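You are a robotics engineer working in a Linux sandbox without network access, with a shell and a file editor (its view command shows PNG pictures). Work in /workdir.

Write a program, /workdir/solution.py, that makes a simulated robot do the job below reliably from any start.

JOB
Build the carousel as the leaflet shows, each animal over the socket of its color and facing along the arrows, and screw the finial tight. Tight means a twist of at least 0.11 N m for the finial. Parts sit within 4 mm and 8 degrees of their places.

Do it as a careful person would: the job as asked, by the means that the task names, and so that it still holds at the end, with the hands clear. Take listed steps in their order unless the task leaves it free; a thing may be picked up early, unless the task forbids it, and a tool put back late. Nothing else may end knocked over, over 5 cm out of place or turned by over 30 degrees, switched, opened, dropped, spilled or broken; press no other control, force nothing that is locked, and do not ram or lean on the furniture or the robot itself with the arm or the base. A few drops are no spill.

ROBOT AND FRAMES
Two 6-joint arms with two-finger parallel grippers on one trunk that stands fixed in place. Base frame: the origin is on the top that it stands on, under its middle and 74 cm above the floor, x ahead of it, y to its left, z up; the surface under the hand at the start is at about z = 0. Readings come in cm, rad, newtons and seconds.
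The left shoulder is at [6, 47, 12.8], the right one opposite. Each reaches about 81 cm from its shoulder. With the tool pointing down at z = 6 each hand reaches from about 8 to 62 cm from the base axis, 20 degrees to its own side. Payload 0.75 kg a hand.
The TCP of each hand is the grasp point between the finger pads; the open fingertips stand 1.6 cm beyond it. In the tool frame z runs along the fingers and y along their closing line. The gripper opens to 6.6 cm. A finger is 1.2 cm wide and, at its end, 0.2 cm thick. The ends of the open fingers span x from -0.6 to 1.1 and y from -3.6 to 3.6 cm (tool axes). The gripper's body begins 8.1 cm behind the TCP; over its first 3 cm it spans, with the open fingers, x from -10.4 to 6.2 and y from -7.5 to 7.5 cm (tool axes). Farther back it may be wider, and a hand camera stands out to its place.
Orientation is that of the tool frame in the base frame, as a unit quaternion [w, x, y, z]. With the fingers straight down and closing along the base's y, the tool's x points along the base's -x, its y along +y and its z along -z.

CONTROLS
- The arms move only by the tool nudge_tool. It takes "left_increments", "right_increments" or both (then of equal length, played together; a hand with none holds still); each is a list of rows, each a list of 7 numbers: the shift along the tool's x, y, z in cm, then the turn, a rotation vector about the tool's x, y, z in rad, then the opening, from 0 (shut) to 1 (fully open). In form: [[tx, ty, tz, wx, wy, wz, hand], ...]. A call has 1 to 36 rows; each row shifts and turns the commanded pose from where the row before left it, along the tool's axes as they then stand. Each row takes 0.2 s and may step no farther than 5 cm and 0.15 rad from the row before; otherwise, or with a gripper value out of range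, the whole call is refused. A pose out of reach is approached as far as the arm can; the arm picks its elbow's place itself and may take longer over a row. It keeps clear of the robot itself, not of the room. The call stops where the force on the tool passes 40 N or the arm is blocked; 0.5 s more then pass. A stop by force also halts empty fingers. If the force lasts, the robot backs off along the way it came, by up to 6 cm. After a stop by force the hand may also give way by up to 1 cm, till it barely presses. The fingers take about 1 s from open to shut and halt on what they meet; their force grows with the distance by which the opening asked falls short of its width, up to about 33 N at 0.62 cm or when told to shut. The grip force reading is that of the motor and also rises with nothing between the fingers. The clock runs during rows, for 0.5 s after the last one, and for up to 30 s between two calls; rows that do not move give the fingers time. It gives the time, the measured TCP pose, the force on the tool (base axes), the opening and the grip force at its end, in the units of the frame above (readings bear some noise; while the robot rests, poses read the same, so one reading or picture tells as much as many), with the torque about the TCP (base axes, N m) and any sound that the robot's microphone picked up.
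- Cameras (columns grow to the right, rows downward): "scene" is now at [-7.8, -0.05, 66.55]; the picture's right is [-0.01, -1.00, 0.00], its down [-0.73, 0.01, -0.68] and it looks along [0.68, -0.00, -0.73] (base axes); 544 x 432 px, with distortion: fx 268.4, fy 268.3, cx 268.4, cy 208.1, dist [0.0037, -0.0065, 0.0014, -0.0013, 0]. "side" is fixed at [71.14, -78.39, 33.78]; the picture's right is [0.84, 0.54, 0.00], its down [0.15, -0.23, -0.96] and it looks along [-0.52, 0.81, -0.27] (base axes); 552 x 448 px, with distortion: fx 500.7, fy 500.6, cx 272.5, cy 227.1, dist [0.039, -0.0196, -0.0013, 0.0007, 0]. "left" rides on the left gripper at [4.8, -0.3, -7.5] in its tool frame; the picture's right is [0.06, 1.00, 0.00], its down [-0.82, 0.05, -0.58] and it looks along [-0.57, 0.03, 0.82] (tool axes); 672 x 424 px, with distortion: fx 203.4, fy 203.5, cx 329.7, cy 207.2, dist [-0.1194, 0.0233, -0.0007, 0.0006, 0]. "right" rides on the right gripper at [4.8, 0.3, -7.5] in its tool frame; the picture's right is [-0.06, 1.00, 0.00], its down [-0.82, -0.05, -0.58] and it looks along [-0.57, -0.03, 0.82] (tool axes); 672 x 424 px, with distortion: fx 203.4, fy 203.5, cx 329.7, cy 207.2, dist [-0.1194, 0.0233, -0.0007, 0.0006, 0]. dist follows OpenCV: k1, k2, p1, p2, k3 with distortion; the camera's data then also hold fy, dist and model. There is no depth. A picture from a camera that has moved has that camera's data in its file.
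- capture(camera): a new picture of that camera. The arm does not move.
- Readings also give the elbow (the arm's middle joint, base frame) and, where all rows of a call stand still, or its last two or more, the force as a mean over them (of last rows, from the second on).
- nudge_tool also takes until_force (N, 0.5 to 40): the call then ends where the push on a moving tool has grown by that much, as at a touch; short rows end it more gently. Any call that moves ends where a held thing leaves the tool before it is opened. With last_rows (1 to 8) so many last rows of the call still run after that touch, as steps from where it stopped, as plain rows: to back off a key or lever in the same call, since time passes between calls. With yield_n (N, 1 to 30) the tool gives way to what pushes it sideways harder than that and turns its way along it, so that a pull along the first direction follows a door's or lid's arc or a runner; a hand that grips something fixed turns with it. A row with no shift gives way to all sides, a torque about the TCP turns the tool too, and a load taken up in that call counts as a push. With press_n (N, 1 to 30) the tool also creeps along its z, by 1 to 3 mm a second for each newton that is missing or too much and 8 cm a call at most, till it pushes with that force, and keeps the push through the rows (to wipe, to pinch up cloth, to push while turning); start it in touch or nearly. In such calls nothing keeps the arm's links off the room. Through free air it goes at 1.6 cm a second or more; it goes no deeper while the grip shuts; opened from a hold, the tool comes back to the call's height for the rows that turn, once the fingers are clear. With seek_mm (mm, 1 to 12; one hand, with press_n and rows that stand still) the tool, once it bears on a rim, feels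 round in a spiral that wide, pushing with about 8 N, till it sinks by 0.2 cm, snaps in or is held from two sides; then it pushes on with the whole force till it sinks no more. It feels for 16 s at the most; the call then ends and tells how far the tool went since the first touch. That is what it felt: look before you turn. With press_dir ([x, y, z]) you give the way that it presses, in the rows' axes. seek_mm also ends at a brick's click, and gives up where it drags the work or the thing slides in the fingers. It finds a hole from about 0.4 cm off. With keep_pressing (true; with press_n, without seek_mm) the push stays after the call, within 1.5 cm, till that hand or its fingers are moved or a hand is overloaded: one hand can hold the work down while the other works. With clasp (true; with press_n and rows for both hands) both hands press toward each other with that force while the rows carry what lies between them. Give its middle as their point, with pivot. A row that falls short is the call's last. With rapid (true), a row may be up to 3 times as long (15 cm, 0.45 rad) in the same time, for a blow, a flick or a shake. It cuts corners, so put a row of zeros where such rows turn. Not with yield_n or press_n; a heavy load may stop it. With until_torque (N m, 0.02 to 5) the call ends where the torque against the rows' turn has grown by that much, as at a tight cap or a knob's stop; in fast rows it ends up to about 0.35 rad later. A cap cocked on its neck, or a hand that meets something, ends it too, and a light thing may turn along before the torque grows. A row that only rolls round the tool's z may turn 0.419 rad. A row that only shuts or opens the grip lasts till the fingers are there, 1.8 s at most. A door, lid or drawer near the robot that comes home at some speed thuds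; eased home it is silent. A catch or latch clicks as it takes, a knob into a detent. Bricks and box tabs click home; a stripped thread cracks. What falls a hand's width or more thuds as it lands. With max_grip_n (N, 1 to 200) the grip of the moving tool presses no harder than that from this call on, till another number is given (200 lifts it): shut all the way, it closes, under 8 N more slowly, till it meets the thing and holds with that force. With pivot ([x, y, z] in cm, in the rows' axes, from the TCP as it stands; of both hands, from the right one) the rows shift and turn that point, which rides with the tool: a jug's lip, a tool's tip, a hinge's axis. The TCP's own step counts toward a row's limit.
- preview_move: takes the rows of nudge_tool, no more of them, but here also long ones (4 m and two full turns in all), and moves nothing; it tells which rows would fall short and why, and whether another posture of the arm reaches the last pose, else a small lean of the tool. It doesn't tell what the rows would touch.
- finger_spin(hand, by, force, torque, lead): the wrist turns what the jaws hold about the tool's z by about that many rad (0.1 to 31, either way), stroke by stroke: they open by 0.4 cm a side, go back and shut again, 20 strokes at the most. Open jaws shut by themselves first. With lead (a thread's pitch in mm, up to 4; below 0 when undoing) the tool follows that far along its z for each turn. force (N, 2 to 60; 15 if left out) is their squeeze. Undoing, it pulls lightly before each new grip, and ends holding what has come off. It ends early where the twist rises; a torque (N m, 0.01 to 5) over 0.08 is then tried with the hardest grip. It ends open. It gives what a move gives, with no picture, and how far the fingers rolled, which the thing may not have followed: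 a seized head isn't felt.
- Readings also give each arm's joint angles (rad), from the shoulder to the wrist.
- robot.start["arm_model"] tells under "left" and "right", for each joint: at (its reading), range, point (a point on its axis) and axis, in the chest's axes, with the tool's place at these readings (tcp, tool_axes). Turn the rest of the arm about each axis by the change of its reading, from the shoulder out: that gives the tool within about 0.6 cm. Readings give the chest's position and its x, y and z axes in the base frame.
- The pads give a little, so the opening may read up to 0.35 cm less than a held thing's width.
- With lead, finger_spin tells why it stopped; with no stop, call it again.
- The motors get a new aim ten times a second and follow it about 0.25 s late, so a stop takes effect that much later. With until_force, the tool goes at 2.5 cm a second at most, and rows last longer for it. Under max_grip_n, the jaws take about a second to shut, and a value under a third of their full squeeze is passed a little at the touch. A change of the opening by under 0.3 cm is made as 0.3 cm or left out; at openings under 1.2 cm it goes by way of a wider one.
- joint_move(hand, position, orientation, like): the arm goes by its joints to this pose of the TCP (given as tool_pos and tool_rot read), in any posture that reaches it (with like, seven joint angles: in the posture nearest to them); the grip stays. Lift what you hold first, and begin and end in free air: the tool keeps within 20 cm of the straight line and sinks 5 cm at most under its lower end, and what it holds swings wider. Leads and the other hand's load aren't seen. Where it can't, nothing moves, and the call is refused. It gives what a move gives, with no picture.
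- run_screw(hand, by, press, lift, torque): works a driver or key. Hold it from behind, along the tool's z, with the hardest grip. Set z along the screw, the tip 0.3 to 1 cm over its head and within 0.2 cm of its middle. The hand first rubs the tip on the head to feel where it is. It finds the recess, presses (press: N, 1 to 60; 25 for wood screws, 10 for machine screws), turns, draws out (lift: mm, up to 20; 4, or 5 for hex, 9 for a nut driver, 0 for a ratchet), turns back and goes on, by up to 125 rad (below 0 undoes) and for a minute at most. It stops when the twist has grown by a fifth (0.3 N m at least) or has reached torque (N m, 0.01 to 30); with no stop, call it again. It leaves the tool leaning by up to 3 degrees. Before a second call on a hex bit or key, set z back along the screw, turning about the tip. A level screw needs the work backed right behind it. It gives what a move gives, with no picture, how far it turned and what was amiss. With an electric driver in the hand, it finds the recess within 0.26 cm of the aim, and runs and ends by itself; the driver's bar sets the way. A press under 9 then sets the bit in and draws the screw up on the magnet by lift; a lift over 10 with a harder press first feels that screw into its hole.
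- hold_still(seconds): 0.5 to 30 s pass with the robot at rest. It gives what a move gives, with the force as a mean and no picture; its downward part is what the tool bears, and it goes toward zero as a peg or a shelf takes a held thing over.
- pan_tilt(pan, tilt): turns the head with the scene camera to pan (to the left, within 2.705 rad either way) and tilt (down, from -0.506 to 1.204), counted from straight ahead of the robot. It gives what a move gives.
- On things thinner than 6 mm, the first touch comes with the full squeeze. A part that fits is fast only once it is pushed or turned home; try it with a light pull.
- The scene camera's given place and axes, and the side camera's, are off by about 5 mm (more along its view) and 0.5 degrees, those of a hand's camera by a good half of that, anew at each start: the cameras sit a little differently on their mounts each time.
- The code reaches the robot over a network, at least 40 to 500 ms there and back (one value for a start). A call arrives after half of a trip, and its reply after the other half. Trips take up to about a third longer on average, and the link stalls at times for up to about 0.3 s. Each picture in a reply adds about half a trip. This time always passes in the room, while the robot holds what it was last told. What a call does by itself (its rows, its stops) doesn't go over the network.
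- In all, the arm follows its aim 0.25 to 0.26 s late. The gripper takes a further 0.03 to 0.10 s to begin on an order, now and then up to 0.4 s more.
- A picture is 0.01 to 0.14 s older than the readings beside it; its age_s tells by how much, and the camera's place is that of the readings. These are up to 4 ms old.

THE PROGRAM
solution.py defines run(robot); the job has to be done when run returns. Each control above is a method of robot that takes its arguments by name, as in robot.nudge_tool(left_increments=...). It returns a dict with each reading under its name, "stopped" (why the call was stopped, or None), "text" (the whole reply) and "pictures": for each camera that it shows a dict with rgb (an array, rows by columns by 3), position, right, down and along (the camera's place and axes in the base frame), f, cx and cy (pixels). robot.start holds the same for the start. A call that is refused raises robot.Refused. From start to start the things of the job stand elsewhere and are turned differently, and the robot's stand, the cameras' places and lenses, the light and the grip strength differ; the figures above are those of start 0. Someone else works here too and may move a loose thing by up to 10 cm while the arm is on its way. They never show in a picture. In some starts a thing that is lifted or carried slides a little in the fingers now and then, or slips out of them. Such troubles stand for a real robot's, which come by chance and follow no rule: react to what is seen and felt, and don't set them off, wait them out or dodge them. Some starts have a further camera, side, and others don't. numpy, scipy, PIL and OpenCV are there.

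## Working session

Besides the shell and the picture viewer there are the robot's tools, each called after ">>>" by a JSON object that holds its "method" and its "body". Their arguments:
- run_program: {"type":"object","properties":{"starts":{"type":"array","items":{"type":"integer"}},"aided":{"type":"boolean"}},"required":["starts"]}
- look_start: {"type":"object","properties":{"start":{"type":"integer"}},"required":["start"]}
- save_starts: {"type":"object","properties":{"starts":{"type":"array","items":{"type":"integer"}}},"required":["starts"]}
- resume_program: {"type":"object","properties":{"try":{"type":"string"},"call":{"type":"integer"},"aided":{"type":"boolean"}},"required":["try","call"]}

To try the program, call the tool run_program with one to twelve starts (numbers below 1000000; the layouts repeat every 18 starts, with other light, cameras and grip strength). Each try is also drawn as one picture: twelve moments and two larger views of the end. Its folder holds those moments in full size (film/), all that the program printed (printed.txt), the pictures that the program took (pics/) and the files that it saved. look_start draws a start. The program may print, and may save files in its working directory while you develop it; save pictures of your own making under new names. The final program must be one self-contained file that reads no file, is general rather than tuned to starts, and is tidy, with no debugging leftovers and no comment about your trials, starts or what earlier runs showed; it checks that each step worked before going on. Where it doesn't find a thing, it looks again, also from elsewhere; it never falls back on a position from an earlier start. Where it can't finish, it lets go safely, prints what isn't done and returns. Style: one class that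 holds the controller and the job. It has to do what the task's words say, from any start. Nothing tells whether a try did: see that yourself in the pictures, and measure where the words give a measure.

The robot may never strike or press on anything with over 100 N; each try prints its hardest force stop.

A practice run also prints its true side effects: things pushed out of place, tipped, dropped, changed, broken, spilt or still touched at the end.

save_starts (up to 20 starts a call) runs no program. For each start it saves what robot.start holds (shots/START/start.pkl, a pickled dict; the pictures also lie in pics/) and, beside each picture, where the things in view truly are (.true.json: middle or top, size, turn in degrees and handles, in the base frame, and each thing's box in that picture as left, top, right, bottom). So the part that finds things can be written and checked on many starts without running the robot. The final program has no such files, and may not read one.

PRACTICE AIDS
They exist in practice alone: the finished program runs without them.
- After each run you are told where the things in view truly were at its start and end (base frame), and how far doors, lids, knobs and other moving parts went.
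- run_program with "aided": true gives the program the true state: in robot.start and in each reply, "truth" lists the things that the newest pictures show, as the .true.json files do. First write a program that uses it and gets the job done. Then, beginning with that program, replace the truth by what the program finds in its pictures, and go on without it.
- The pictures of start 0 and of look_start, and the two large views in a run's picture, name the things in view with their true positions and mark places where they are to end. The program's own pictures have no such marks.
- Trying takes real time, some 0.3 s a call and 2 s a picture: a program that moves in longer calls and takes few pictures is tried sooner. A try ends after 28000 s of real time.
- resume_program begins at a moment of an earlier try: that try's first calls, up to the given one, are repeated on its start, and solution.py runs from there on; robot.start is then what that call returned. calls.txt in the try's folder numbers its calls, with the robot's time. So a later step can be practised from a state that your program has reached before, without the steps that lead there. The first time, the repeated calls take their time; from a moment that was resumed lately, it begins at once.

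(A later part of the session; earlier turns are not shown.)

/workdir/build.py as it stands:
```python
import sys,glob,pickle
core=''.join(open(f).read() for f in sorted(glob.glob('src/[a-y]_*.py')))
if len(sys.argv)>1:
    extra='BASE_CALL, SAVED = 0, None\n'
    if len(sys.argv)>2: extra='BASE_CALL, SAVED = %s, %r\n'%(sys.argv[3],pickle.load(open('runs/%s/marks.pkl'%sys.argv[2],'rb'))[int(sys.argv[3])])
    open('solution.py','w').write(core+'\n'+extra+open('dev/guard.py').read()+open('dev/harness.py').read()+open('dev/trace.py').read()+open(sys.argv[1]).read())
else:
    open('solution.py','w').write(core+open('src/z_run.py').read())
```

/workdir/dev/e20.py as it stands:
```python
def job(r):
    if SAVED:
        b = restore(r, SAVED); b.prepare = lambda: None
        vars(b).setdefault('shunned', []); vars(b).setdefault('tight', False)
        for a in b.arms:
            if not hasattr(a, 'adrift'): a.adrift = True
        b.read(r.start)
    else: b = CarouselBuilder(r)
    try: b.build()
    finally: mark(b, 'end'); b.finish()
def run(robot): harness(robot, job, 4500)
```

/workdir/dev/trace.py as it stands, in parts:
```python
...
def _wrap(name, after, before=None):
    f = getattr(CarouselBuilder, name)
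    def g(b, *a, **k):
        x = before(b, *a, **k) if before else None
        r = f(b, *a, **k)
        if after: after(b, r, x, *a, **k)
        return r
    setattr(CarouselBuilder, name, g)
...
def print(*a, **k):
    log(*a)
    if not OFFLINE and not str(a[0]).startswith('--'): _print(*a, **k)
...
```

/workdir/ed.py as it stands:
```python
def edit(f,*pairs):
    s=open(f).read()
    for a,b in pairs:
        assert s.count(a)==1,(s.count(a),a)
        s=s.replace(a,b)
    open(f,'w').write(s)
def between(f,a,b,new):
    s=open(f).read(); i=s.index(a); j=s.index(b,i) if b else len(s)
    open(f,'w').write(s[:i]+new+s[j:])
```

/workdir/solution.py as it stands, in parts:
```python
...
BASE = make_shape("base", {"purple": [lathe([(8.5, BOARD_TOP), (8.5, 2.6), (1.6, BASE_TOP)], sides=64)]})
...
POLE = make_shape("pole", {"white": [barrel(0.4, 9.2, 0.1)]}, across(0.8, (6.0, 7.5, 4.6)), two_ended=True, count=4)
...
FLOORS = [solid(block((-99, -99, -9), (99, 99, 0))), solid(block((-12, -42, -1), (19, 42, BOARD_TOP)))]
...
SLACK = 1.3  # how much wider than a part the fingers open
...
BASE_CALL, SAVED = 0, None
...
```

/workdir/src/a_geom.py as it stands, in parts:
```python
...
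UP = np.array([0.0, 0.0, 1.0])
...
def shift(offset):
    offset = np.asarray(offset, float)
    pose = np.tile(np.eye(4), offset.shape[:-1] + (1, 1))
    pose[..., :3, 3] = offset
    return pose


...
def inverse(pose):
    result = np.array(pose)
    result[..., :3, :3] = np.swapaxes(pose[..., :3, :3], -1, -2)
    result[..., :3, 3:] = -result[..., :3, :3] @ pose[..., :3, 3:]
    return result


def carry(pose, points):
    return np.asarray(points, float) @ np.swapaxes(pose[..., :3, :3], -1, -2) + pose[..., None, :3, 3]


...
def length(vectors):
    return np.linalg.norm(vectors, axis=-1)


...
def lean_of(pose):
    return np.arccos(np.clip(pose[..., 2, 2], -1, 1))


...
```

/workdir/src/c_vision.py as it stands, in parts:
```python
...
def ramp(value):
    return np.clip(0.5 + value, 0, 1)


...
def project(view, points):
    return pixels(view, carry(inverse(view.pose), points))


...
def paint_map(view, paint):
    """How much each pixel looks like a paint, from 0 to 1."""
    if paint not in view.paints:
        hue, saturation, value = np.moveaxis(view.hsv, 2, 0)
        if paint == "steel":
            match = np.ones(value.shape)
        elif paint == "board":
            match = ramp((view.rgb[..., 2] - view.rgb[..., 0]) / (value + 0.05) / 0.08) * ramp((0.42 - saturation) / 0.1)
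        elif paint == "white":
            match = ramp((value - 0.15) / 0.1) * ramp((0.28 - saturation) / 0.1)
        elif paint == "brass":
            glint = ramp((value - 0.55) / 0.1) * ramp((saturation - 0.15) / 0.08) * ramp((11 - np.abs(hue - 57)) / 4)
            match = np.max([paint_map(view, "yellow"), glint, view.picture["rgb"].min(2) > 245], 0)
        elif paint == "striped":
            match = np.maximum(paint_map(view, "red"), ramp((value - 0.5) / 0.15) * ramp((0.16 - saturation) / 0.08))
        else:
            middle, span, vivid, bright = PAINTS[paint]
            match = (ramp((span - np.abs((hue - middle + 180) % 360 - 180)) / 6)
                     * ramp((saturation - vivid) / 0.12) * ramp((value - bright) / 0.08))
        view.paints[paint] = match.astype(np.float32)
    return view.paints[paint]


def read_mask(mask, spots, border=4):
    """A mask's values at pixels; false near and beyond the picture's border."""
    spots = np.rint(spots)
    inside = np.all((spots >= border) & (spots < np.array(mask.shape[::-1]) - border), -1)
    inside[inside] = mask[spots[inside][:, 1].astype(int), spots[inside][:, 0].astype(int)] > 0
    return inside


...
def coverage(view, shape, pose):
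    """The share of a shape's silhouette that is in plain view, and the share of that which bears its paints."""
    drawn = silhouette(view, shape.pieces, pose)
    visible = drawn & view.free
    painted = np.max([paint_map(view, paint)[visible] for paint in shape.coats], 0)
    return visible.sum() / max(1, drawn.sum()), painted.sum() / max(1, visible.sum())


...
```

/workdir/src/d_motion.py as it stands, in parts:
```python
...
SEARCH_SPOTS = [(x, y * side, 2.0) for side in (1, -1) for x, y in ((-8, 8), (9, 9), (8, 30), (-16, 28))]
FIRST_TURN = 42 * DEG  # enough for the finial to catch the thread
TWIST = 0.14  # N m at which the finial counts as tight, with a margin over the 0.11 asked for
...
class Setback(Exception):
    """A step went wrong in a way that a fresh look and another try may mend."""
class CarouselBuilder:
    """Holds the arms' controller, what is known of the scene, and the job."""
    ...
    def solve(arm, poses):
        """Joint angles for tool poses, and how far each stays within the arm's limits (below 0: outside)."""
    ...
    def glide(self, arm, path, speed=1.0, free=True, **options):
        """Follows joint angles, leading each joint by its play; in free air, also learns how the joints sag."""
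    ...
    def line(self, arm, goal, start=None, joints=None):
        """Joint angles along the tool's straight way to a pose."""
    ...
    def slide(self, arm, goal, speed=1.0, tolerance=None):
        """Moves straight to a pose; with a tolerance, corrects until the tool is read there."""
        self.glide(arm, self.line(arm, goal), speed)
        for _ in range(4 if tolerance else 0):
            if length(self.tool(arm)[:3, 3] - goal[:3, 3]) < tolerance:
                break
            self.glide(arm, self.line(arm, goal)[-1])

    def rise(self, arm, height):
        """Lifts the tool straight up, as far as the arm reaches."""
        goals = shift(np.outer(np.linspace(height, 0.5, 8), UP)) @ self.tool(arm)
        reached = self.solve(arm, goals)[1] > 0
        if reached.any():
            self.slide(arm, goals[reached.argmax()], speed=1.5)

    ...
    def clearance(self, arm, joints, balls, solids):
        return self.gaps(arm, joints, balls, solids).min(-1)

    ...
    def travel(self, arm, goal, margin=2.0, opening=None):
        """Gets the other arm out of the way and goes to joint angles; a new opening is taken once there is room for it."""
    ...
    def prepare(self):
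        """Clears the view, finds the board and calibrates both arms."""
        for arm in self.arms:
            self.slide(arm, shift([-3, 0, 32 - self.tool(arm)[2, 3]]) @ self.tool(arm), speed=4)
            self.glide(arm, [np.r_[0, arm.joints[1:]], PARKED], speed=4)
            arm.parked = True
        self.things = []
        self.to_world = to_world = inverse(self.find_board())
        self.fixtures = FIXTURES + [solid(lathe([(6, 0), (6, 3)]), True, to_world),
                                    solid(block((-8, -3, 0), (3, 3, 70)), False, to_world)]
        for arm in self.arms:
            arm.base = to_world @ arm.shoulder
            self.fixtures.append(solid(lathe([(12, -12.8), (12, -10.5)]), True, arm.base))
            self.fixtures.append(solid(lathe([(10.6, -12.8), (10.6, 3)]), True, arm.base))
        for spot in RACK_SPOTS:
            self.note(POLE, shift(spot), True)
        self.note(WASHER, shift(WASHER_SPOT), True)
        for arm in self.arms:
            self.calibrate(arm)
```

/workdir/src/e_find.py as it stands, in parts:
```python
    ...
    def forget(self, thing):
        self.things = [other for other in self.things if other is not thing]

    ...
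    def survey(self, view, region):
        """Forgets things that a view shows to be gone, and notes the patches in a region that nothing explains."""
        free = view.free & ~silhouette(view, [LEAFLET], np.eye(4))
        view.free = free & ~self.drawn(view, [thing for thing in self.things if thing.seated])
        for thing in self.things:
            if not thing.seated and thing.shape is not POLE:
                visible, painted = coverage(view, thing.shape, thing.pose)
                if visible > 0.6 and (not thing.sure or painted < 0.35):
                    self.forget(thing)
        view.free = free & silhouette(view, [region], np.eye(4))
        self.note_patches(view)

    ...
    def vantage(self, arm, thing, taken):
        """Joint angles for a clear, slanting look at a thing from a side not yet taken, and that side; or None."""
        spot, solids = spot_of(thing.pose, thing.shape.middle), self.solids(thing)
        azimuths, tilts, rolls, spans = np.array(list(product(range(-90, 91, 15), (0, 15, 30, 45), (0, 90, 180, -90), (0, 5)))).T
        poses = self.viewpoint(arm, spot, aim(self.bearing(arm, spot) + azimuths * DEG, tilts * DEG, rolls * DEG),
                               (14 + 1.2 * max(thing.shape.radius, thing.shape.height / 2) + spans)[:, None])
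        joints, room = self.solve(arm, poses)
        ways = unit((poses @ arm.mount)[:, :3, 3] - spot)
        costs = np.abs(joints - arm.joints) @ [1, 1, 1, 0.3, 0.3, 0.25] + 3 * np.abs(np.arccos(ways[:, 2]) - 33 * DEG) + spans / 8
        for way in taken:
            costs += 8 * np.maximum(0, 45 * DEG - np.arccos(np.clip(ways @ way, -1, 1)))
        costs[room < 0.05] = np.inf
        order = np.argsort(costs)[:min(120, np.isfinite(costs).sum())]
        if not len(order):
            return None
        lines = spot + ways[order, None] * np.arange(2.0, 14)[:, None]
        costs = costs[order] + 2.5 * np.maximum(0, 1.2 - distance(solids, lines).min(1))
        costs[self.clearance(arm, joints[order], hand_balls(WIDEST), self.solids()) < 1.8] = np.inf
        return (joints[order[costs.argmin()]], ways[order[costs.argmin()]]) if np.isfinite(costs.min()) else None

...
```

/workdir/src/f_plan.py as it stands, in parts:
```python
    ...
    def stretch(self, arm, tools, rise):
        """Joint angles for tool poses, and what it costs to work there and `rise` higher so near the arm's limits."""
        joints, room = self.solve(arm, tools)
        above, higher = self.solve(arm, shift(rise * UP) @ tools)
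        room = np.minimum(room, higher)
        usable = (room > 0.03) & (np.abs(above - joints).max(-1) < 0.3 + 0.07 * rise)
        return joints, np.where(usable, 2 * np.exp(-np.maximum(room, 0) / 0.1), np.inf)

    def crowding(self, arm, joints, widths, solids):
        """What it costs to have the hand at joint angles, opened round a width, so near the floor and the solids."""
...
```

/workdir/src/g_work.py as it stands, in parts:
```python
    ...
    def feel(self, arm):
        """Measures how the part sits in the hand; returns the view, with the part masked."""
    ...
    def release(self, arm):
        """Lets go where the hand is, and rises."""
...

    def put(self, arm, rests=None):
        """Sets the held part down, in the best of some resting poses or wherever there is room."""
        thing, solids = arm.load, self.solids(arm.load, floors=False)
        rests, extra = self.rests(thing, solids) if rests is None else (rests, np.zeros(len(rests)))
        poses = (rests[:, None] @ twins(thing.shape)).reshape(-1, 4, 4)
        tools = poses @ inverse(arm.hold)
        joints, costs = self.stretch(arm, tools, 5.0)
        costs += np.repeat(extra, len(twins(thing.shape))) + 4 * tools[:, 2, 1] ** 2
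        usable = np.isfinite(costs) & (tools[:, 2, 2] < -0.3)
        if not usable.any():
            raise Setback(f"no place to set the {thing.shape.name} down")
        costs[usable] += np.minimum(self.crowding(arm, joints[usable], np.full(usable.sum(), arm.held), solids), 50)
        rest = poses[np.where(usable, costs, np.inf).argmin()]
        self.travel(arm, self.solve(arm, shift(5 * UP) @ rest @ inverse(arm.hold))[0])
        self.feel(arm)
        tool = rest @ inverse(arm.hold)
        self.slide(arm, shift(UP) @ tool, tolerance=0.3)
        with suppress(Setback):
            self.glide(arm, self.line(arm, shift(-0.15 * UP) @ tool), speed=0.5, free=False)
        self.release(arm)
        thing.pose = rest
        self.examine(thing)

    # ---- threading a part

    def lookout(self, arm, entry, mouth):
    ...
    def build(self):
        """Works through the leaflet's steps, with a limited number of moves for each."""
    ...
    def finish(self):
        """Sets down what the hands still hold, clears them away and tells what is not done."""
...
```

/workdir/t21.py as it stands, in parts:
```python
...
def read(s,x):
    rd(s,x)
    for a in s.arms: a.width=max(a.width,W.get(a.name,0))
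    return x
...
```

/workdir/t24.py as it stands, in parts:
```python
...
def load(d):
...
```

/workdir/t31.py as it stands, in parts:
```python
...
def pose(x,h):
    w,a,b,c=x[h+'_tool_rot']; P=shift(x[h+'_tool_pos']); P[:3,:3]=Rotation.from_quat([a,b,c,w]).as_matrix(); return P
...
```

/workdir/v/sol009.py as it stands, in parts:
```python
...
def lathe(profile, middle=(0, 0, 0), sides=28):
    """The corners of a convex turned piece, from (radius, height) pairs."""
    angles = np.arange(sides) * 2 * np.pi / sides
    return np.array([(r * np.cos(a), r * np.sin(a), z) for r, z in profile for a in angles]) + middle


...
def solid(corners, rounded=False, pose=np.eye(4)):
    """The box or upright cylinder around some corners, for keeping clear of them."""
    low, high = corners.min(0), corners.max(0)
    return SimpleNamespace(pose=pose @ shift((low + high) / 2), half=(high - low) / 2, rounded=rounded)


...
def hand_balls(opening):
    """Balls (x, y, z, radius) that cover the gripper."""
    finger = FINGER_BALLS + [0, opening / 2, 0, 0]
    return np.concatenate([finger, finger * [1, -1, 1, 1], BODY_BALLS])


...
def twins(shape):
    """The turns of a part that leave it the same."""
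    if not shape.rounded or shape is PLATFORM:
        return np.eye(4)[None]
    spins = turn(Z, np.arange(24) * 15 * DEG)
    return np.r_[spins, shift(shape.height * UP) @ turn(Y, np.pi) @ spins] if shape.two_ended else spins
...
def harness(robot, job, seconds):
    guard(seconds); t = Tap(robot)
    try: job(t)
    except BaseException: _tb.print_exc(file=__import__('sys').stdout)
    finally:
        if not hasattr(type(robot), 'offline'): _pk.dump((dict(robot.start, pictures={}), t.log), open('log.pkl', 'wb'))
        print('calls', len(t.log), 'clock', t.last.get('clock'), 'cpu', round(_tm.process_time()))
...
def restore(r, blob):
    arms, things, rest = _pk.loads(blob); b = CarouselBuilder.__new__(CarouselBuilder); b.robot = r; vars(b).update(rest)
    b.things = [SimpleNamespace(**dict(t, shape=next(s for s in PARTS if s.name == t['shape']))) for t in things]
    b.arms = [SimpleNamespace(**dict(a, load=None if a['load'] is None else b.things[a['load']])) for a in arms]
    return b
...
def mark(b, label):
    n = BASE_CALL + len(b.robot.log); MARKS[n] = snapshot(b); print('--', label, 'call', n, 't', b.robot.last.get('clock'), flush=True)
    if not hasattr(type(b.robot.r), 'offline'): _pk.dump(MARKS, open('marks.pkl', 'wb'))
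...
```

View /workdir/v/a.png

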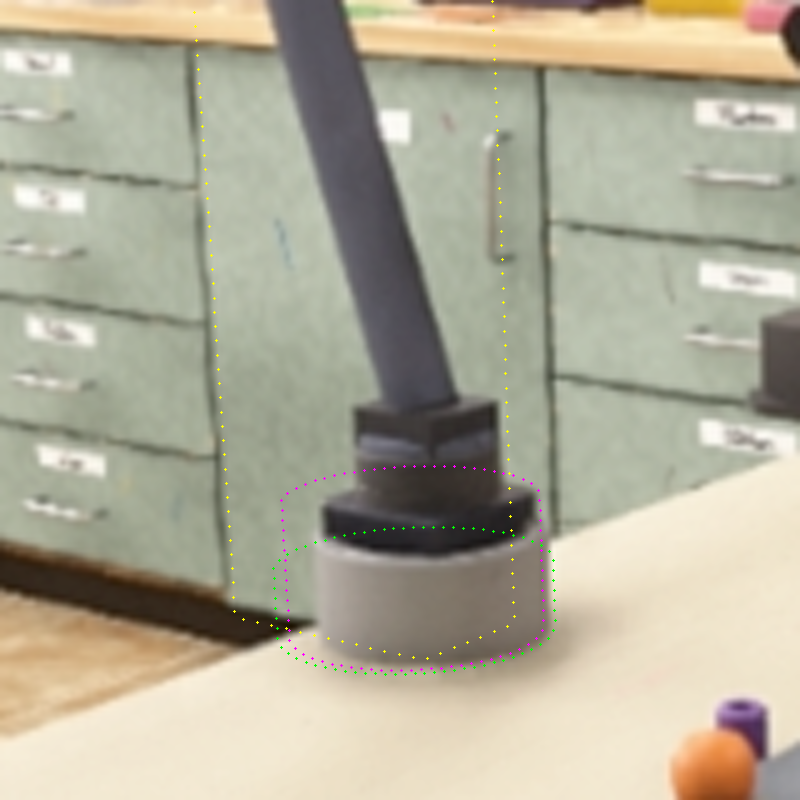

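```bash
cd /workdir; python3 - <<'E'
from ed import *
edit('src/d_motion.py',
('solid(lathe([(6, 0), (6, 3)]), True, to_world)','solid(lathe([(6, 0), (6, 7)]), True, to_world)'),
('''        self.glide(arm, self.line(arm, goal), speed)
        for _ in range(4 if tolerance else 0):
            if length(self.tool(arm)[:3, 3] - goal[:3, 3]) < tolerance:
                break
''','''        self.glide(arm, self.line(arm, goal), speed)
        miss = np.inf
        for _ in range(4 if tolerance else 0):
            before, miss = miss, length(self.tool(arm)[:3, 3] - goal[:3, 3])
            if miss < tolerance:
                break
            if miss > max(0.55, 0.8 * before):
                raise Setback(f"something is in the way of the {arm.name} hand")
'''))
edit('src/e_find.py',
('''                visible, painted = coverage(view, thing.shape, thing.pose)
                if visible > 0.6 and (not thing.sure or painted < 0.35):
                    self.forget(thing)
''','''                shown = read_mask(view.free, project(view, carry(thing.pose, thing.shape.corners))).mean()
                least = 0.7 if thing.shape.radius > 5 else 0.35 if thing.sure else np.inf
                if shown > 0.6 and coverage(view, thing.shape, thing.pose)[1] < least:
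                    self.forget(thing)
'''),
('(0, 90, 180, -90), (0, 5)))).T','(0, 90, 180, -90), (0, 2.5, 5)))).T'),
('        costs[room < 0.05] = np.inf\n','        costs[(room < 0.05) | (poses[:, 2, 3] < LOOKING_HEIGHT)] = np.inf\n'))
edit('src/d_motion.py',('FIRST_TURN = 42','LOOKING_HEIGHT = 8.0  # keeps a searching hand above whatever may lie on the table unnoticed\nFIRST_TURN = 42'))
between('src/g_work.py','    def put(self, arm, rests=None):','        self.release(arm)\n        thing.pose = rest','''    def put(self, arm, rests=None):
        """Sets the held part down: in a given resting pose, else where it was or wherever there is room."""
        thing, solids, extra = arm.load, self.solids(arm.load, floors=False), [0.0]
        if rests is None:
            rests, extra = self.rests(thing, solids)
            if thing.shape is not POLE and length(thing.pose[:2, 3]) > BASE.radius + 1:
                rests, extra = np.array([*rests, thing.pose]), [*extra, 1.0 + 5 * (lean_of(thing.pose) > 0.1)]
        poses = (rests[:, None] @ twins(thing.shape)).reshape(-1, 4, 4)
        tools = poses @ inverse(arm.hold)
        joints, costs = self.stretch(arm, tools, 5.0)
        usable = np.isfinite(costs) & (tools[:, 2, 2] < -0.3)
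        if not usable.any():
            raise Setback(f"no place to set the {thing.shape.name} down")
        lifts = np.maximum(0, 0.05 - self.clearance(arm, joints, hand_balls(arm.held + SLACK), solids + FLOORS))
        costs += np.repeat(extra, len(twins(thing.shape))) + 4 * tools[:, 2, 1] ** 2 + 20 * lifts
        costs[usable] += np.minimum(self.crowding(arm, joints[usable], np.full(usable.sum(), arm.held), solids), 20)
        best = np.where(usable, costs, np.inf).argmin()
        rest = shift(lifts[best] * UP) @ poses[best]
        self.travel(arm, self.solve(arm, shift(5 * UP) @ rest @ inverse(arm.hold))[0])
        self.feel(arm)
        tool = rest @ inverse(arm.hold)
        with suppress(Setback):
            self.slide(arm, shift(UP) @ tool, tolerance=0.3)
            self.glide(arm, self.line(arm, shift(-0.15 * UP) @ tool), speed=0.5, free=False)
''')
edit('src/g_work.py',('        thing.pose = rest\n','        thing.pose = poses[best]\n'))
E
python3 build.py dev/e20.py
cat > t38.py <<'E'
from t24 import *; from solution import *; import solution as S
for run in sys.argv[1:]:
    V=load(run); out=[]
    for c,v in V.items():
        if v.by=='head':
            for t in v.b.things:
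                if t.shape.radius>5 and not t.seated:
                    shown=read_mask(v.free,project(v,carry(t.pose,t.shape.corners))).mean()
                    if shown>.6: out.append('%s%d:%.2f'%(t.shape.name[0],t.sure,coverage(v,t.shape,t.pose)[1]))
    print(run,' '.join(out))
E
python3 t38.py 022_start{0,4,9,3,12,16}
```

```text
022_start0 c0:0.74 c0:0.74 c0:0.74 c0:0.74 c0:0.74 c0:0.74 c0:0.72 c0:0.70 c0:0.74 c0:0.74 c0:0.74 c0:0.73
022_start4 c0:0.73 c0:0.75 c0:0.76 c0:0.75 c0:0.74 c0:0.75 c0:0.73 c0:0.68 c0:0.74 c0:0.75
022_start9 p0:0.89 c0:0.66 c0:0.61 c0:0.60 c0:0.57 c0:0.61 c0:0.58 c0:0.52 c0:0.61 c0:0.61 c0:0.68 c0:0.66 c1:0.69 c1:0.69
022_start3 p0:0.85 c0:0.58 c0:0.65 c1:0.65 c1:0.65 c1:0.65 c1:0.65 c1:0.65 c1:0.63
022_start12 c0:0.64 c0:0.64 c0:0.64 c0:0.64 c0:0.64 c0:0.64 c0:0.63 c0:0.57 c0:0.61
022_start16 c0:0.61 c0:0.70 c0:0.69 c0:0.69 c0:0.69 c0:0.67 c0:0.64 c0:0.70 c0:0.70 c0:0.70
```

```bash
cd /workdir; python3 - <<'E'
from ed import *
edit('src/c_vision.py',('''            match = np.maximum(paint_map(view, "red"), ramp((value - 0.5) / 0.15) * ramp((0.16 - saturation) / 0.08))
''','''            blend = ramp((22 - np.abs((hue + 180) % 360 - 180)) / 6) * ramp((saturation - 0.1) / 0.08)
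            match = np.maximum(paint_map(view, "red"), ramp((value - 0.5) / 0.15) * np.maximum(blend, ramp((0.16 - saturation) / 0.08)))
'''))
E
python3 build.py dev/e20.py; python3 t38.py 022_start{0,4,9,3,12,16}; ls t*.py; head -30 t20.py; cat t21.py
```

```text
022_start0 c0:0.96 c0:0.96 c0:0.95 c0:0.96 c0:0.95 c0:0.96 c0:0.95 c0:0.91 c0:0.96 c0:0.95 c0:0.96 c0:0.94
022_start4 c0:0.93 c0:0.96 c0:0.97 c0:0.96 c0:0.96 c0:0.96 c0:0.97 c0:0.88 c0:0.96 c0:0.96
022_start9 p0:0.89 c0:0.94 c0:0.88 c0:0.86 c0:0.83 c0:0.88 c0:0.83 c0:0.76 c0:0.88 c0:0.87 c0:0.97 c0:0.94 c1:0.98 c1:0.98
022_start3 p0:0.85 c0:0.90 c0:0.98 c1:0.99 c1:0.99 c1:0.99 c1:0.98 c1:0.99 c1:0.99
022_start12 c0:0.98 c0:0.97 c0:0.97 c0:0.97 c0:0.98 c0:0.97 c0:0.98 c0:0.88 c0:0.95
022_start16 c0:0.85 c0:0.96 c0:0.96 c0:0.96 c0:0.96 c0:0.96 c0:0.89 c0:0.96 c0:0.96 c0:0.96
t.py
t1.py
t10.py
t11.py
t12.py
t13.py
t14.py
t15.py
t16.py
t17.py
t18.py
t19.py
t2.py
t20.py
t21.py
t22.py
t23.py
t24.py
t25.py
t26.py
t27.py
t28.py
t29.py
t3.py
t30.py
t31.py
t32.py
t33.py
t34.py
t35.py
t36.py
t37.py
t38.py
t4.py
t5.py
t6.py
t7.py
t8.py
t9.py
# planner dry run on layouts with perfect execution
from solution import *
from replay import *
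import sys,time
def world(k):
    r=Tap(Ideal(k)); b=CarouselBuilder(r); C=CarouselBuilder.calibrate; CarouselBuilder.calibrate=lambda s,a:None; b.prepare(); CarouselBuilder.calibrate=C
    next(b.surveys()); guesses=b.things; b.things=[]
    T=r.start['truth']; W=b.to_world
    N={'brass washer':[WASHER],'carousel platform':[PLATFORM],'column drum':[TEAL_DRUM,YELLOW_DRUM],'striped canopy':[CANOPY],'crown ring':[RING],'carousel pole':[POLE]*4,'short bead':[SHORT_BEAD]*2,'wooden duck':[DUCK],'long bead':[LONG_BEAD]*2,'wooden whale':[WHALE],'wooden rabbit':[RABBIT],'wooden snail':[SNAIL]}
    w=[t for t in T if t['name']=='brass washer']
    if w: W=shift(np.array([-8.5,12.5,2.2])-w[0]['centre'])
    for t in T:
        if t['name'] not in N: continue
        s=N[t['name']].pop(0)
        R=turn(Z,t['yaw']*DEG)@(turn(Y,t['tilt']*DEG) if s.rounded else turn(X,t['tilt']*DEG))
        p=W@shift(t['centre'])@R@shift(-s.middle); p[2,3]+=max(0,-carry(p,s.corners)[:,2].min())
        b.note(s,p,True)
    for g in guesses:
        if all(length(spot_of(t.pose,t.shape.middle)[:2]-g.pose[:2,3])>2.5 for t in b.things) and b.wanted(g.shape): b.note(g.shape,g.pose,True)
    return b
def tdesc(arm,tool): 
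    z=tool[:3,2]; return 'az%4.0f tilt%3.0f %s'%(heading(z)/DEG,np.arccos(-z[2])/DEG,'top' if tool[2,0]>0 else 'low')
def simulate(b,verbose=True):
    for shape,socket in STEPS:
        c=[t for t in b.things if t.shape is shape and not t.seated]; st=b.station(shape,socket)
        if not c: print('missing',shape.name); th=b.note(shape,st.seats[0],True); th.seated=True; th.socket=socket; continue
        th=c[0]; t0=time.time(); txt=''; seat=st.seats[0]; cost=None
        for i in range(4):
            try: p=b.plan(th,st)
            except Setback as e: txt+=' FAIL'; break
# dry run of the dev job with faked vision
import solution as S, sys
from t20 import *
S.OFFLINE=len(sys.argv)>2
b=world(int(sys.argv[1])); r=b.robot
if not b.wanted(FINIAL): pass
else: b.note(FINIAL,shift([-10,-12,1.2]),True)
S.fit_pose=lambda views,shape,pose,*a,**k:(pose,1.0); S.coverage=lambda *a:(1,1); S.turn_to_sockets=lambda v,p:p; CarouselBuilder.track_platform=lambda *a,**k:None
CarouselBuilder.survey=lambda s,v,r:None; CarouselBuilder.examine=lambda s,t:True; CarouselBuilder.head_view=lambda s:None
def look(s,arm):
    arm.view=s.hand_view(arm,r.start['pictures'][arm.name],arm.reading,arm.width)
    return arm.view
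CarouselBuilder.look=look
rd=CarouselBuilder.read; G=CarouselBuilder.grasp; W={}
def grasp(s,t,m): W[m.arm.name]=m.width; G(s,t,m)
def read(s,x):
    rd(s,x)
    for a in s.arms: a.width=max(a.width,W.get(a.name,0))
    return x
CarouselBuilder.grasp=grasp; CarouselBuilder.read=read
CT=CarouselBuilder.catch_thread
CarouselBuilder.catch_thread=lambda s,a,m,p:(CT(s,a,m,p[:1]),True)[1]
S.SAVED=snapshot(b); S.job(r); print(len(r.log),r.r.rows*.2+len(r.log)*.7)
```

```bash
cd /workdir; cat > dev/e20.py <<'E'
_N = Counter()
def _count(b, ok, x, *a):
    _N['bad'] += not ok
    if _N['bad'] == 12 and not ok: raise KeyboardInterrupt
_wrap('attempt', _count)
def job(r):
    if SAVED:
        b = restore(r, SAVED); b.prepare = lambda: None
        vars(b).setdefault('shunned', []); vars(b).setdefault('tight', False)
        for a in b.arms:
            if not hasattr(a, 'adrift'): a.adrift = True
        b.read(r.start)
    else: b = CarouselBuilder(r)
    try: b.build()
    except KeyboardInterrupt: print('ABORTED')
    finally: mark(b, 'end'); b.finish()
def run(robot): harness(robot, job, 4500)
E
python3 build.py dev/e20.py; time timeout 550 python3 t21.py 0 | tail -8
```

```text
Not done: the duck at the yellow socket
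Not done: the snail at the green socket
Not done: the whale at the blue socket
Not done: the canopy
Not done: the crown ring
Not done: the finial
Not done: screwing the finial tight
108 163.8
real	0m4.309s
user	0m4.614s
sys	0m0.164s
```

```bash
cd /workdir; timeout 550 python3 t21.py 0 v | head -50
```

```text
  anchor 1  
  anchor 4  
-- washer None call 9 t 0.0
 plan left cost 3.6 w 3.2 tilt 45 at [-8.5 12.5 2.0] lean 0 
  feel 22 [0.0 -0.0 -0.0 -0.0 -0.0 -0.0] sh 1.00 w 3.20
-- washer None call 22 t 0.0
  feel 23 [-0.0 -0.0 0.0 -0.0 0.0 -0.0] sh 1.00 w 3.20
  mouth [0.0 0.0 0.0] sh 1.00
Setback: something is in the way of the left hand
-- washer None call 26 t 0.0
  feel 27 [-0.0 -0.0 0.0 0.0 0.0 -0.0] sh 1.00 w 3.20
  mouth [0.0 0.0 0.0] sh 1.00
Setback: something is in the way of the left hand
-- washer None call 30 t 0.0
  feel 31 [0.0 -0.0 0.0 0.0 -0.0 -0.0] sh 1.00 w 3.20
  mouth [0.0 0.0 0.0] sh 1.00
Setback: something is in the way of the left hand
-- washer None call 34 t 0.0
  feel 35 [0.0 -0.0 0.0 0.0 0.0 -0.0] sh 1.00 w 3.20
  mouth [0.0 0.0 0.0] sh 1.00
Setback: something is in the way of the left hand
-- washer None call 38 t 0.0
  feel 39 [0.0 0.0 0.0 -0.0 0.0 -0.0] sh 1.00 w 3.20
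  release 41 [-8.71 12.36 1.85] F [-1 -0 -0]
-- washer None call 43 t 0.0
 plan left cost 3.6 w 3.2 tilt 45 at [-8.5 12.5 2.0] lean 0 
  feel 56 [-0.0 -0.0 -0.0 -0.0 0.0 0.0] sh 1.00 w 3.20
-- washer None call 56 t 0.0
  feel 57 [-0.0 -0.0 0.0 0.0 0.0 0.0] sh 1.00 w 3.20
  mouth [0.0 0.0 0.0] sh 1.00
Setback: something is in the way of the left hand
-- washer None call 60 t 0.0
  feel 61 [-0.0 0.0 0.0 -0.0 -0.0 0.0] sh 1.00 w 3.20
  mouth [0.0 0.0 0.0] sh 1.00
Setback: something is in the way of the left hand
-- washer None call 64 t 0.0
  feel 65 [-0.0 -0.0 0.0 -0.0 -0.0 -0.0] sh 1.00 w 3.20
  mouth [0.0 0.0 0.0] sh 1.00
Setback: something is in the way of the left hand
-- washer None call 68 t 0.0
  feel 69 [-0.0 0.0 0.0 -0.0 0.0 0.0] sh 1.00 w 3.20
  mouth [0.0 0.0 0.0] sh 1.00
Setback: something is in the way of the left hand
-- washer None call 72 t 0.0
  feel 73 [0.0 -0.0 0.0 0.0 0.0 0.0] sh 1.00 w 3.20
  release 75 [-8.71 12.36 1.85] F [-1 -0 -0]
-- washer None call 77 t 0.0
 plan left cost 3.6 w 3.2 tilt 45 at [-8.5 12.5 2.0] lean 0 
  feel 86 [-0.0 0.0 0.0 0.0 0.0 0.0] sh 1.00 w 3.20
-- washer None call 86 t 0.0Traceback (most recent call last):
  File "/workdir/solution.py", line 1898, in job
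    try: b.build()
         ~~~~~~~^^
  File "/workdir/solution.py", line 1771, in build
    self.attempt(self.advance, shape, socket)
    ~~~~~~~~~~~~^^^^^^^^^^^^^^^^^^^^^^^^^^^^^
  File "/workdir/solution.py", line 1844, in g
    r = f(b, *a, **k)
  File "/workdir/solution.py", line 1752, in attempt
    action(*arguments)
    ~~~~~~^^^^^^^^^^^^
  File "/workdir/solution.py", line 1844, in g
    r = f(b, *a, **k)
  File "/workdir/solution.py", line 1735, in advance
    return self.insert(arm, shape, socket) if arm.load.shape is shape else self.put(arm)
           ~~~~~~~~~~~^^^^^^^^^^^^^^^^^^^^
  File "/workdir/solution.py", line 1605, in insert
    view = self.feel(arm)
  File "/workdir/solution.py", line 1845, in g
    if after: after(b, r, x, *a, **k)
              ~~~~~^^^^^^^^^^^^^^^^^^
  File "/workdir/solution.py", line 1863, in <lambda>
    _wrap('feel', lambda b, v, h0, arm: log('  feel', _c(b), _pads(arm.hold, h0), 'sh %.2f w %.2f' % (arm.share, arm.width)), lambda b, arm: arm.hold)
                                        ~~~^^^^^^^^^^^^^^^^^^^^^^^^^^^^^^^^^^^^^^^^^^^^^^^^^^^^^^^^^^^^^^^^^^^^^^^^^^^^^^^^^
  File "/workdir/solution.py", line 1855, in log
    if OFFLINE: _print(s, flush=True)
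                ~~~~~~^^^^^^^^^^^^^^^
BrokenPipeError: [Errno 32] Broken pipe

During handling of the above exception, another exception occurred:

Traceback (most recent call last):
  File "/workdir/t21.py", line 23, in <module>
    S.SAVED=snapshot(b); S.job(r); print(len(r.log),r.r.rows*.2+len(r.log)*.7)
                         ~~~~~^^^
  File "/workdir/solution.py", line 1900, in job
    finally: mark(b, 'end'); b.finish()
             ~~~~^^^^^^^^^^
  File "/workdir/solution.py", line 1836, in mark
    n = BASE_CALL + len(b.robot.log); MARKS[n] = snapshot(b); print('--', label, 'call', n, 't', b.robot.last.get('clock'), flush=True)
                                                              ~~~~~^^^^^^^^^^^^^^^^^^^^^^^^^^^^^^^^^^^^^^^^^^^^^^^^^^^^^^^^^^^^^^^^^^^^
  File "/workdir/solution.py", line 1859, in print
    log(*a)
    ~~~^^^^
  File "/workdir/solution.py", line 1855, in log
    if OFFLINE: _print(s, flush=True)
                ~~~~~~^^^^^^^^^^^^^^^
BrokenPipeError: [Errno 32] Broken pipe
Exception ignored on flushing sys.stdout:
BrokenPipeError: [Errno 32] Broken pipe
```

```bash
cd /workdir; python3 - <<'E'
from ed import *
between('src/d_motion.py','        miss = np.inf\n','    def rise(','''        for _ in range(4 if tolerance else 0):
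            start = self.tool(arm)[:3, 3]
            miss = length(goal[:3, 3] - start)
            if miss < tolerance:
                break
            self.glide(arm, self.line(arm, goal)[-1])
            if miss > max(0.6, 4 * length(self.tool(arm)[:3, 3] - start)):
                raise Setback(f"something is in the way of the {arm.name} hand")

''')
E
python3 build.py dev/e20.py; time timeout 550 python3 t21.py 0 | tail -8
```

```text
Setback: the finial is not tight on the ring
Setback: the finial is not tight on the ring
Setback: the finial is not tight on the ring
Setback: the finial is not tight on the ring
Not done: screwing the finial tight
2133 3695.5
real	0m34.127s
user	0m37.834s
sys	0m0.979s
```

>>> {"method": "run_program", "body": {"starts": [0,4,9,3,12,16], "aided": true}}

```text
start 0: the program ran to its end; ended at 2473 s after 1415 calls; force stops 0; side effects: none; picture: runs/023_start0/film.png
truly, at the start (base frame, cm): brass washer middle [26.0, 17.0, 2.2], turned -90.0 degrees; carousel platform middle [43.5, 26.5, 2.7], turned -70.0 degrees; column drum middle [51.8, 1.9, 3.0], turned 95.0 degrees; column drum middle [49.9, -2.6, 3.0], turned 5.0 degrees; striped canopy middle [40.7, -16.7, 3.3], turned 7.0 degrees; crown ring middle [54.5, -30.6, 1.2], turned 152.0 degrees; carousel pole middle [29.0, 41.0, 5.8], turned -90.0 degrees; short bead middle [24.3, -23.7, 1.8], turned -170.0 degrees; wooden duck middle [32.6, -35.2, 3.1], turned -50.0 degrees; carousel pole middle [35.0, 41.0, 5.8], turned -90.0 degrees; long bead middle [21.1, -7.0, 1.4], turned 125.0 degrees; wooden whale middle [29.5, 30.0, 2.8], turned 101.0 degrees; carousel pole middle [41.0, 41.0, 5.8], turned -90.0 degrees; short bead middle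 [46.8, -36.1, 1.8], turned -2.0 degrees; wooden rabbit middle [24.6, 39.3, 3.2], turned 97.0 degrees; carousel pole middle [47.0, 41.0, 5.8], turned -90.0 degrees
truly, at the end (base frame, cm): brass washer middle [34.5, 4.8, 3.6], turned 172.0 degrees; carousel platform middle [34.4, 4.8, 5.3], turned 174.0 degrees; column drum middle [34.4, 4.8, 8.6], turned 84.0 degrees; column drum middle [34.4, 4.7, 12.2], turned -15.0 degrees; striped canopy middle [34.5, 4.7, 16.1], turned -56.0 degrees; crown ring middle [34.5, 4.7, 18.8], turned -123.0 degrees; carousel pole middle [28.7, 5.4, 9.2], turned -112.0 degrees; short bead middle [35.1, 10.5, 6.6], turned 151.0 degrees; wooden duck middle [35.1, 10.5, 9.1], turned 176.0 degrees; carousel pole middle [33.8, -1.0, 9.2], turned -151.0 degrees; long bead middle [28.7, 5.4, 7.4], turned 89.0 degrees; wooden whale middle [28.8, 5.4, 10.4], turned -94.0 degrees; carousel pole middle [40.2, 4.1, 9.2], turned 130.0 degrees; short bead middle [33.8, -0.9, 6.6], turned 14.0 degrees; wooden rabbit middle [33.8, -1.0, 9.2], turned -7.0 degrees; carousel pole middle [35.1, 10.5, 9.2], turned -138.0 degrees
Setback: the platform does not go in
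Setback: the pole does not go in
Setback: the rabbit does not go in
Setback: the canopy does not go in
Setback: the canopy does not go in
Setback: the canopy does not go in
Setback: the canopy does not go in
Setback: the canopy does not go in
Setback: the canopy does not go in
Setback: the canopy does not go in
Setback: the crown ring does not go in
The carousel is built, and the finial is tight.
calls 1415 clock 2472.7 cpu 62

start 4: the program ran to its end; ended at 1618 s after 984 calls; force stops 0; side effects: none; picture: runs/023_start4/film.png
truly, at the start (base frame, cm): brass washer middle [26.0, 17.0, 2.2], turned -90.0 degrees; carousel platform middle [43.5, 26.5, 2.7], turned -70.0 degrees; column drum middle [51.5, 1.5, 3.0], turned 163.0 degrees; column drum middle [49.2, 9.0, 3.0], turned -90.0 degrees; striped canopy middle [43.5, -17.5, 3.3], turned -90.0 degrees; crown ring middle [42.8, -32.8, 1.8], turned 177.0 degrees; carousel pole middle [29.0, 41.0, 5.8], turned -90.0 degrees; short bead middle [18.0, -9.4, 0.6], turned 19.0 degrees; wooden duck middle [30.7, -28.0, 3.1], turned 24.0 degrees; carousel pole middle [35.0, 41.0, 5.8], turned -90.0 degrees; long bead middle [26.2, -20.3, 2.6], turned 179.0 degrees; wooden whale middle [18.0, 14.6, 1.6], turned -119.0 degrees; carousel pole middle [41.0, 41.0, 5.8], turned -90.0 degrees; short bead middle [37.7, -29.3, 1.8], turned 21.0 degrees; wooden rabbit middle [26.3, 50.2, 0.8], turned -177.0 degrees; carousel pole middle [47.0, 41.0, 5.8], turned -90.0 degrees
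truly, at the end (base frame, cm): brass washer middle [34.4, 4.7, 3.6], turned 167.0 degrees; carousel platform middle [34.4, 4.6, 5.3], turned 180.0 degrees; column drum middle [34.4, 4.7, 8.6], turned -155.0 degrees; column drum middle [34.4, 4.6, 12.2], turned -54.0 degrees; striped canopy middle [34.5, 4.6, 16.1], turned -40.0 degrees; crown ring middle [34.5, 4.7, 18.8], turned -100.0 degrees; carousel pole middle [28.6, 4.6, 9.2], turned 84.0 degrees; short bead middle [34.5, 10.4, 6.6], turned 25.0 degrees; wooden duck middle [34.5, 10.4, 9.1], turned 178.0 degrees; carousel pole middle [34.4, -1.2, 9.2], turned -142.0 degrees; long bead middle [28.7, 4.7, 7.4], turned -129.0 degrees; wooden whale middle [28.6, 4.6, 10.4], turned -90.0 degrees; carousel pole middle [40.2, 4.6, 9.2], turned -106.0 degrees; short bead middle [34.4, -1.1, 6.6], turned -73.0 degrees; wooden rabbit middle [34.4, -1.2, 9.2], turned -3.0 degrees; carousel pole middle [34.5, 10.4, 9.2], turned -135.0 degrees
Setback: the left arm stopped: stopped in row 4 (left hand): the held thing left the tool; the commanded pose is now the measured one
Setback: the platform has slipped out of the hand
The carousel is built, and the finial is tight.
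calls 984 clock 1618.1 cpu 89

start 9: the program ran to its end; ended at 1634 s after 1024 calls; force stops 0; side effects: none; picture: runs/023_start9/film.png
truly, at the start (base frame, cm): brass washer middle [21.0, 12.0, 2.2], turned -90.0 degrees; carousel platform middle [38.5, 21.5, 2.7], turned -70.0 degrees; column drum middle [46.9, -7.2, 3.0], turned 162.0 degrees; column drum middle [44.1, 5.4, 3.0], turned -90.0 degrees; striped canopy middle [38.5, -22.5, 3.3], turned -90.0 degrees; crown ring middle [46.4, -40.3, 1.8], turned 48.0 degrees; carousel pole middle [24.0, 36.0, 5.8], turned -90.0 degrees; short bead middle [15.1, -9.9, 0.6], turned -91.0 degrees; wooden duck middle [28.6, -38.3, 3.1], turned -117.0 degrees; carousel pole middle [30.0, 36.0, 5.8], turned -90.0 degrees; long bead middle [17.7, -5.7, 2.6], turned -118.0 degrees; wooden whale middle [15.2, 1.8, 1.6], turned -52.0 degrees; carousel pole middle [36.0, 36.0, 5.8], turned -90.0 degrees; short bead middle [40.9, -33.9, 1.8], turned 91.0 degrees; wooden rabbit middle [21.7, 32.0, 3.2], turned 16.0 degrees; carousel pole middle [42.0, 36.0, 5.8], turned -90.0 degrees
truly, at the end (base frame, cm): brass washer middle [29.4, -0.5, 3.6], turned -25.0 degrees; carousel platform middle [29.3, -0.5, 5.3], turned 167.0 degrees; column drum middle [29.4, -0.6, 8.6], turned -125.0 degrees; column drum middle [29.4, -0.5, 12.2], turned -62.0 degrees; striped canopy middle [29.4, -0.6, 16.1], turned 17.0 degrees; crown ring middle [29.4, -0.6, 18.8], turned -166.0 degrees; carousel pole middle [23.6, 0.7, 9.2], turned -6.0 degrees; short bead middle [30.6, 5.1, 6.6], turned -13.0 degrees; wooden duck middle [30.5, 5.2, 9.1], turned 168.0 degrees; carousel pole middle [28.1, -6.2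, 9.2], turned -31.0 degrees; long bead middle [35.0, -1.7, 7.4], turned -32.0 degrees; wooden whale middle [23.6, 0.7, 10.4], turned -103.0 degrees; carousel pole middle [35.0, -1.7, 9.2], turned -115.0 degrees; short bead middle [28.1, -6.1, 6.6], turned 55.0 degrees; wooden rabbit middle [28.0, -6.2, 9.2], turned -15.0 degrees; carousel pole middle [30.6, 5.1, 9.2], turned -118.0 degrees
Setback: the washer does not go in
Setback: the duck does not go in
Setback: the snail does not go in
The carousel is built, and the finial is tight.
calls 1024 clock 1634.1 cpu 58

start 3: the program ran to its end; ended at 1829 s after 1123 calls; force stops 0; side effects: none; picture: runs/023_start3/film.png
truly, at the start (base frame, cm): brass washer middle [26.0, 17.0, 2.2], turned -90.0 degrees; carousel platform middle [42.1, 25.1, 2.7], turned 93.0 degrees; column drum middle [52.3, -4.6, 3.0], turned 87.0 degrees; column drum middle [48.5, 3.5, 3.0], turned -96.0 degrees; striped canopy middle [43.5, -17.5, 3.3], turned -90.0 degrees; crown ring middle [46.9, -32.5, 1.8], turned -18.0 degrees; carousel pole middle [29.0, 41.0, 5.8], turned -90.0 degrees; short bead middle [16.9, -30.9, 0.6], turned 179.0 degrees; wooden duck middle [31.0, -30.1, 3.1], turned 169.0 degrees; carousel pole middle [35.0, 41.0, 5.8], turned -90.0 degrees; long bead middle [22.8, -27.3, 2.6], turned -139.0 degrees; wooden whale middle [20.8, -1.9, 1.6], turned 71.0 degrees; carousel pole middle [41.0, 41.0, 5.8], turned -90.0 degrees; short bead middle [41.9, -34.0, 1.8], turned -19.0 degrees; wooden rabbit middle [19.2, 41.1, 2.0], turned -133.0 degrees; carousel pole middle [47.0, 41.0, 5.8], turned -90.0 degrees
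truly, at the end (base frame, cm): brass washer middle [34.5, 4.7, 3.6], turned -8.0 degrees; carousel platform middle [34.5, 4.7, 5.3], turned 1.0 degrees; column drum middle [34.5, 4.7, 8.6], turned 127.0 degrees; column drum middle [34.5, 4.7, 12.2], turned -55.0 degrees; striped canopy middle [34.5, 4.7, 16.1], turned -99.0 degrees; crown ring middle [34.5, 4.7, 18.8], turned -45.0 degrees; carousel pole middle [40.4, 4.9, 9.2], turned 109.0 degrees; short bead middle [34.7, -1.0, 6.6], turned -40.0 degrees; wooden duck middle [34.8, -0.9, 9.1], turned -2.0 degrees; carousel pole middle [34.4, 10.6, 9.2], turned 8.0 degrees; long bead middle [28.7, 4.6, 7.4], turned 101.0 degrees; wooden whale middle [40.5, 4.8, 10.4], turned 92.0 degrees; carousel pole middle [28.8, 4.6, 9.2], turned -26.0 degrees; short bead middle [34.5, 10.5, 6.6], turned -96.0 degrees; wooden rabbit middle [34.5, 10.5, 9.2], turned 180.0 degrees; carousel pole middle [34.7, -1.0, 9.2], turned -137.0 degrees
Setback: the long bead does not go in
Setback: the left arm stopped: short of its goal
Setback: the left arm stopped: short of its goal
Setback: the left arm stopped: short of its goal
Setback: the canopy does not go in
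Setback: the canopy does not go in
Setback: something is in the way of the left hand
Setback: something is in the way of the left hand
Setback: something is in the way of the left hand
The carousel is built, and the finial is tight.
calls 1123 clock 1828.5 cpu 67

start 12: the program ran to its end; ended at 1773 s after 1060 calls; force stops 0; side effects: none; picture: runs/023_start12/film.png
truly, at the start (base frame, cm): brass washer middle [26.0, 17.0, 2.2], turned -90.0 degrees; carousel platform middle [40.2, 26.5, 2.7], turned -83.0 degrees; column drum middle [46.7, 4.0, 3.0], turned 52.0 degrees; column drum middle [47.5, 9.8, 3.0], turned -157.0 degrees; striped canopy middle [43.5, -17.5, 3.3], turned -90.0 degrees; crown ring middle [49.2, -34.7, 1.8], turned 22.0 degrees; carousel pole middle [29.0, 41.0, 5.8], turned -90.0 degrees; short bead middle [23.4, -30.8, 1.8], turned -177.0 degrees; wooden duck middle [21.0, -20.2, 2.5], turned -36.0 degrees; carousel pole middle [35.0, 41.0, 5.8], turned -90.0 degrees; long bead middle [16.8, -14.8, 1.4], turned 52.0 degrees; wooden whale middle [18.6, 28.3, 1.6], turned -89.0 degrees; carousel pole middle [41.0, 41.0, 5.8], turned -90.0 degrees; short bead middle [38.1, -32.0, 1.8], turned -90.0 degrees; wooden rabbit middle [18.8, 10.5, 2.0], turned 128.0 degrees; carousel pole middle [47.0, 41.0, 5.8], turned -90.0 degrees
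truly, at the end (base frame, cm): brass washer middle [34.4, 4.6, 3.6], turned 152.0 degrees; carousel platform middle [34.3, 4.7, 5.3], turned -17.0 degrees; column drum middle [34.4, 4.6, 8.6], turned 56.0 degrees; column drum middle [34.4, 4.6, 12.2], turned -113.0 degrees; striped canopy middle [34.4, 4.6, 16.1], turned -50.0 degrees; crown ring middle [34.4, 4.6, 18.8], turned 96.0 degrees; carousel pole middle [39.9, 3.0, 9.2], turned 85.0 degrees; short bead middle [32.6, -0.9, 6.6], turned -17.0 degrees; wooden duck middle [32.6, -0.8, 9.1], turned -17.0 degrees; carousel pole middle [36.0, 10.2, 9.2], turned -16.0 degrees; long bead middle [39.8, 3.0, 7.4], turned 37.0 degrees; wooden whale middle [39.9, 3.0, 10.4], turned 73.0 degrees; carousel pole middle [28.8, 6.4, 9.2], turned -56.0 degrees; wooden rabbit middle [36.0, 10.2, 9.2], turned 164.0 degrees; carousel pole middle [32.6, -0.9, 9.2], turned -152.0 degrees; long bead middle [28.8, 6.4, 7.4], turned 136.0 degrees
Setback: the pole does not go in
Setback: the snail does not go in
Setback: the canopy does not go in
Setback: the canopy does not go in
Setback: the canopy does not go in
The carousel is built, and the finial is tight.
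calls 1060 clock 1773.0 cpu 56

start 16: the program ran to its end; ended at 1863 s after 1182 calls; force stops 0; side effects: none; picture: runs/023_start16/film.png
truly, at the start (base frame, cm): brass washer middle [26.0, 17.0, 2.2], turned -90.0 degrees; carousel platform middle [43.5, 26.5, 2.7], turned -70.0 degrees; column drum middle [49.2, 0.0, 3.0], turned -90.0 degrees; column drum middle [49.0, 5.9, 3.0], turned -130.0 degrees; striped canopy middle [43.5, -17.5, 3.3], turned -90.0 degrees; crown ring middle [44.4, -38.3, 1.2], turned 16.0 degrees; carousel pole middle [29.0, 41.0, 5.8], turned -90.0 degrees; short bead middle [18.0, -36.1, 0.6], turned 10.0 degrees; wooden duck middle [19.8, -9.3, 1.9], turned -179.0 degrees; carousel pole middle [35.0, 41.0, 5.8], turned -90.0 degrees; long bead middle [24.2, -30.9, 2.6], turned -62.0 degrees; wooden whale middle [17.4, 29.3, 1.6], turned -25.0 degrees; carousel pole middle [41.0, 41.0, 5.8], turned -90.0 degrees; short bead middle [38.9, -35.9, 1.8], turned -62.0 degrees; wooden rabbit middle [25.7, 24.0, 3.2], turned -111.0 degrees; carousel pole middle [47.0, 41.0, 5.8], turned -90.0 degrees
truly, at the end (base frame, cm): brass washer middle [34.6, 4.6, 3.6], turned 99.0 degrees; carousel platform middle [34.6, 4.6, 5.3], turned 168.0 degrees; column drum middle [34.6, 4.6, 8.6], turned -60.0 degrees; column drum middle [34.6, 4.7, 12.2], turned -76.0 degrees; striped canopy middle [34.6, 4.7, 16.1], turned -119.0 degrees; crown ring middle [34.6, 4.7, 18.8], turned 168.0 degrees; carousel pole middle [28.9, 5.8, 9.2], turned 160.0 degrees; short bead middle [35.7, 10.2, 6.6], turned -163.0 degrees; wooden duck middle [35.7, 10.2, 9.1], turned 170.0 degrees; carousel pole middle [33.4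, -1.1, 9.2], turned -32.0 degrees; long bead middle [28.9, 5.8, 7.4], turned -170.0 degrees; wooden whale middle [28.9, 5.8, 10.4], turned -101.0 degrees; carousel pole middle [40.2, 3.4, 9.2], turned -117.0 degrees; short bead middle [33.3, -1.1, 6.6], turned -82.0 degrees; wooden rabbit middle [33.3, -1.1, 9.2], turned -16.0 degrees; carousel pole middle [35.7, 10.3, 9.2], turned 126.0 degrees
Setback: the pole does not go in
Setback: the short bead does not go in
Setback: something is in the way of the left hand
Setback: the snail does not go in
Setback: the whale does not show in its place
Setback: the canopy does not go in
Setback: the crown ring does not go in
The carousel is built, and the finial is tight.
calls 1182 clock 1862.9 cpu 61
```

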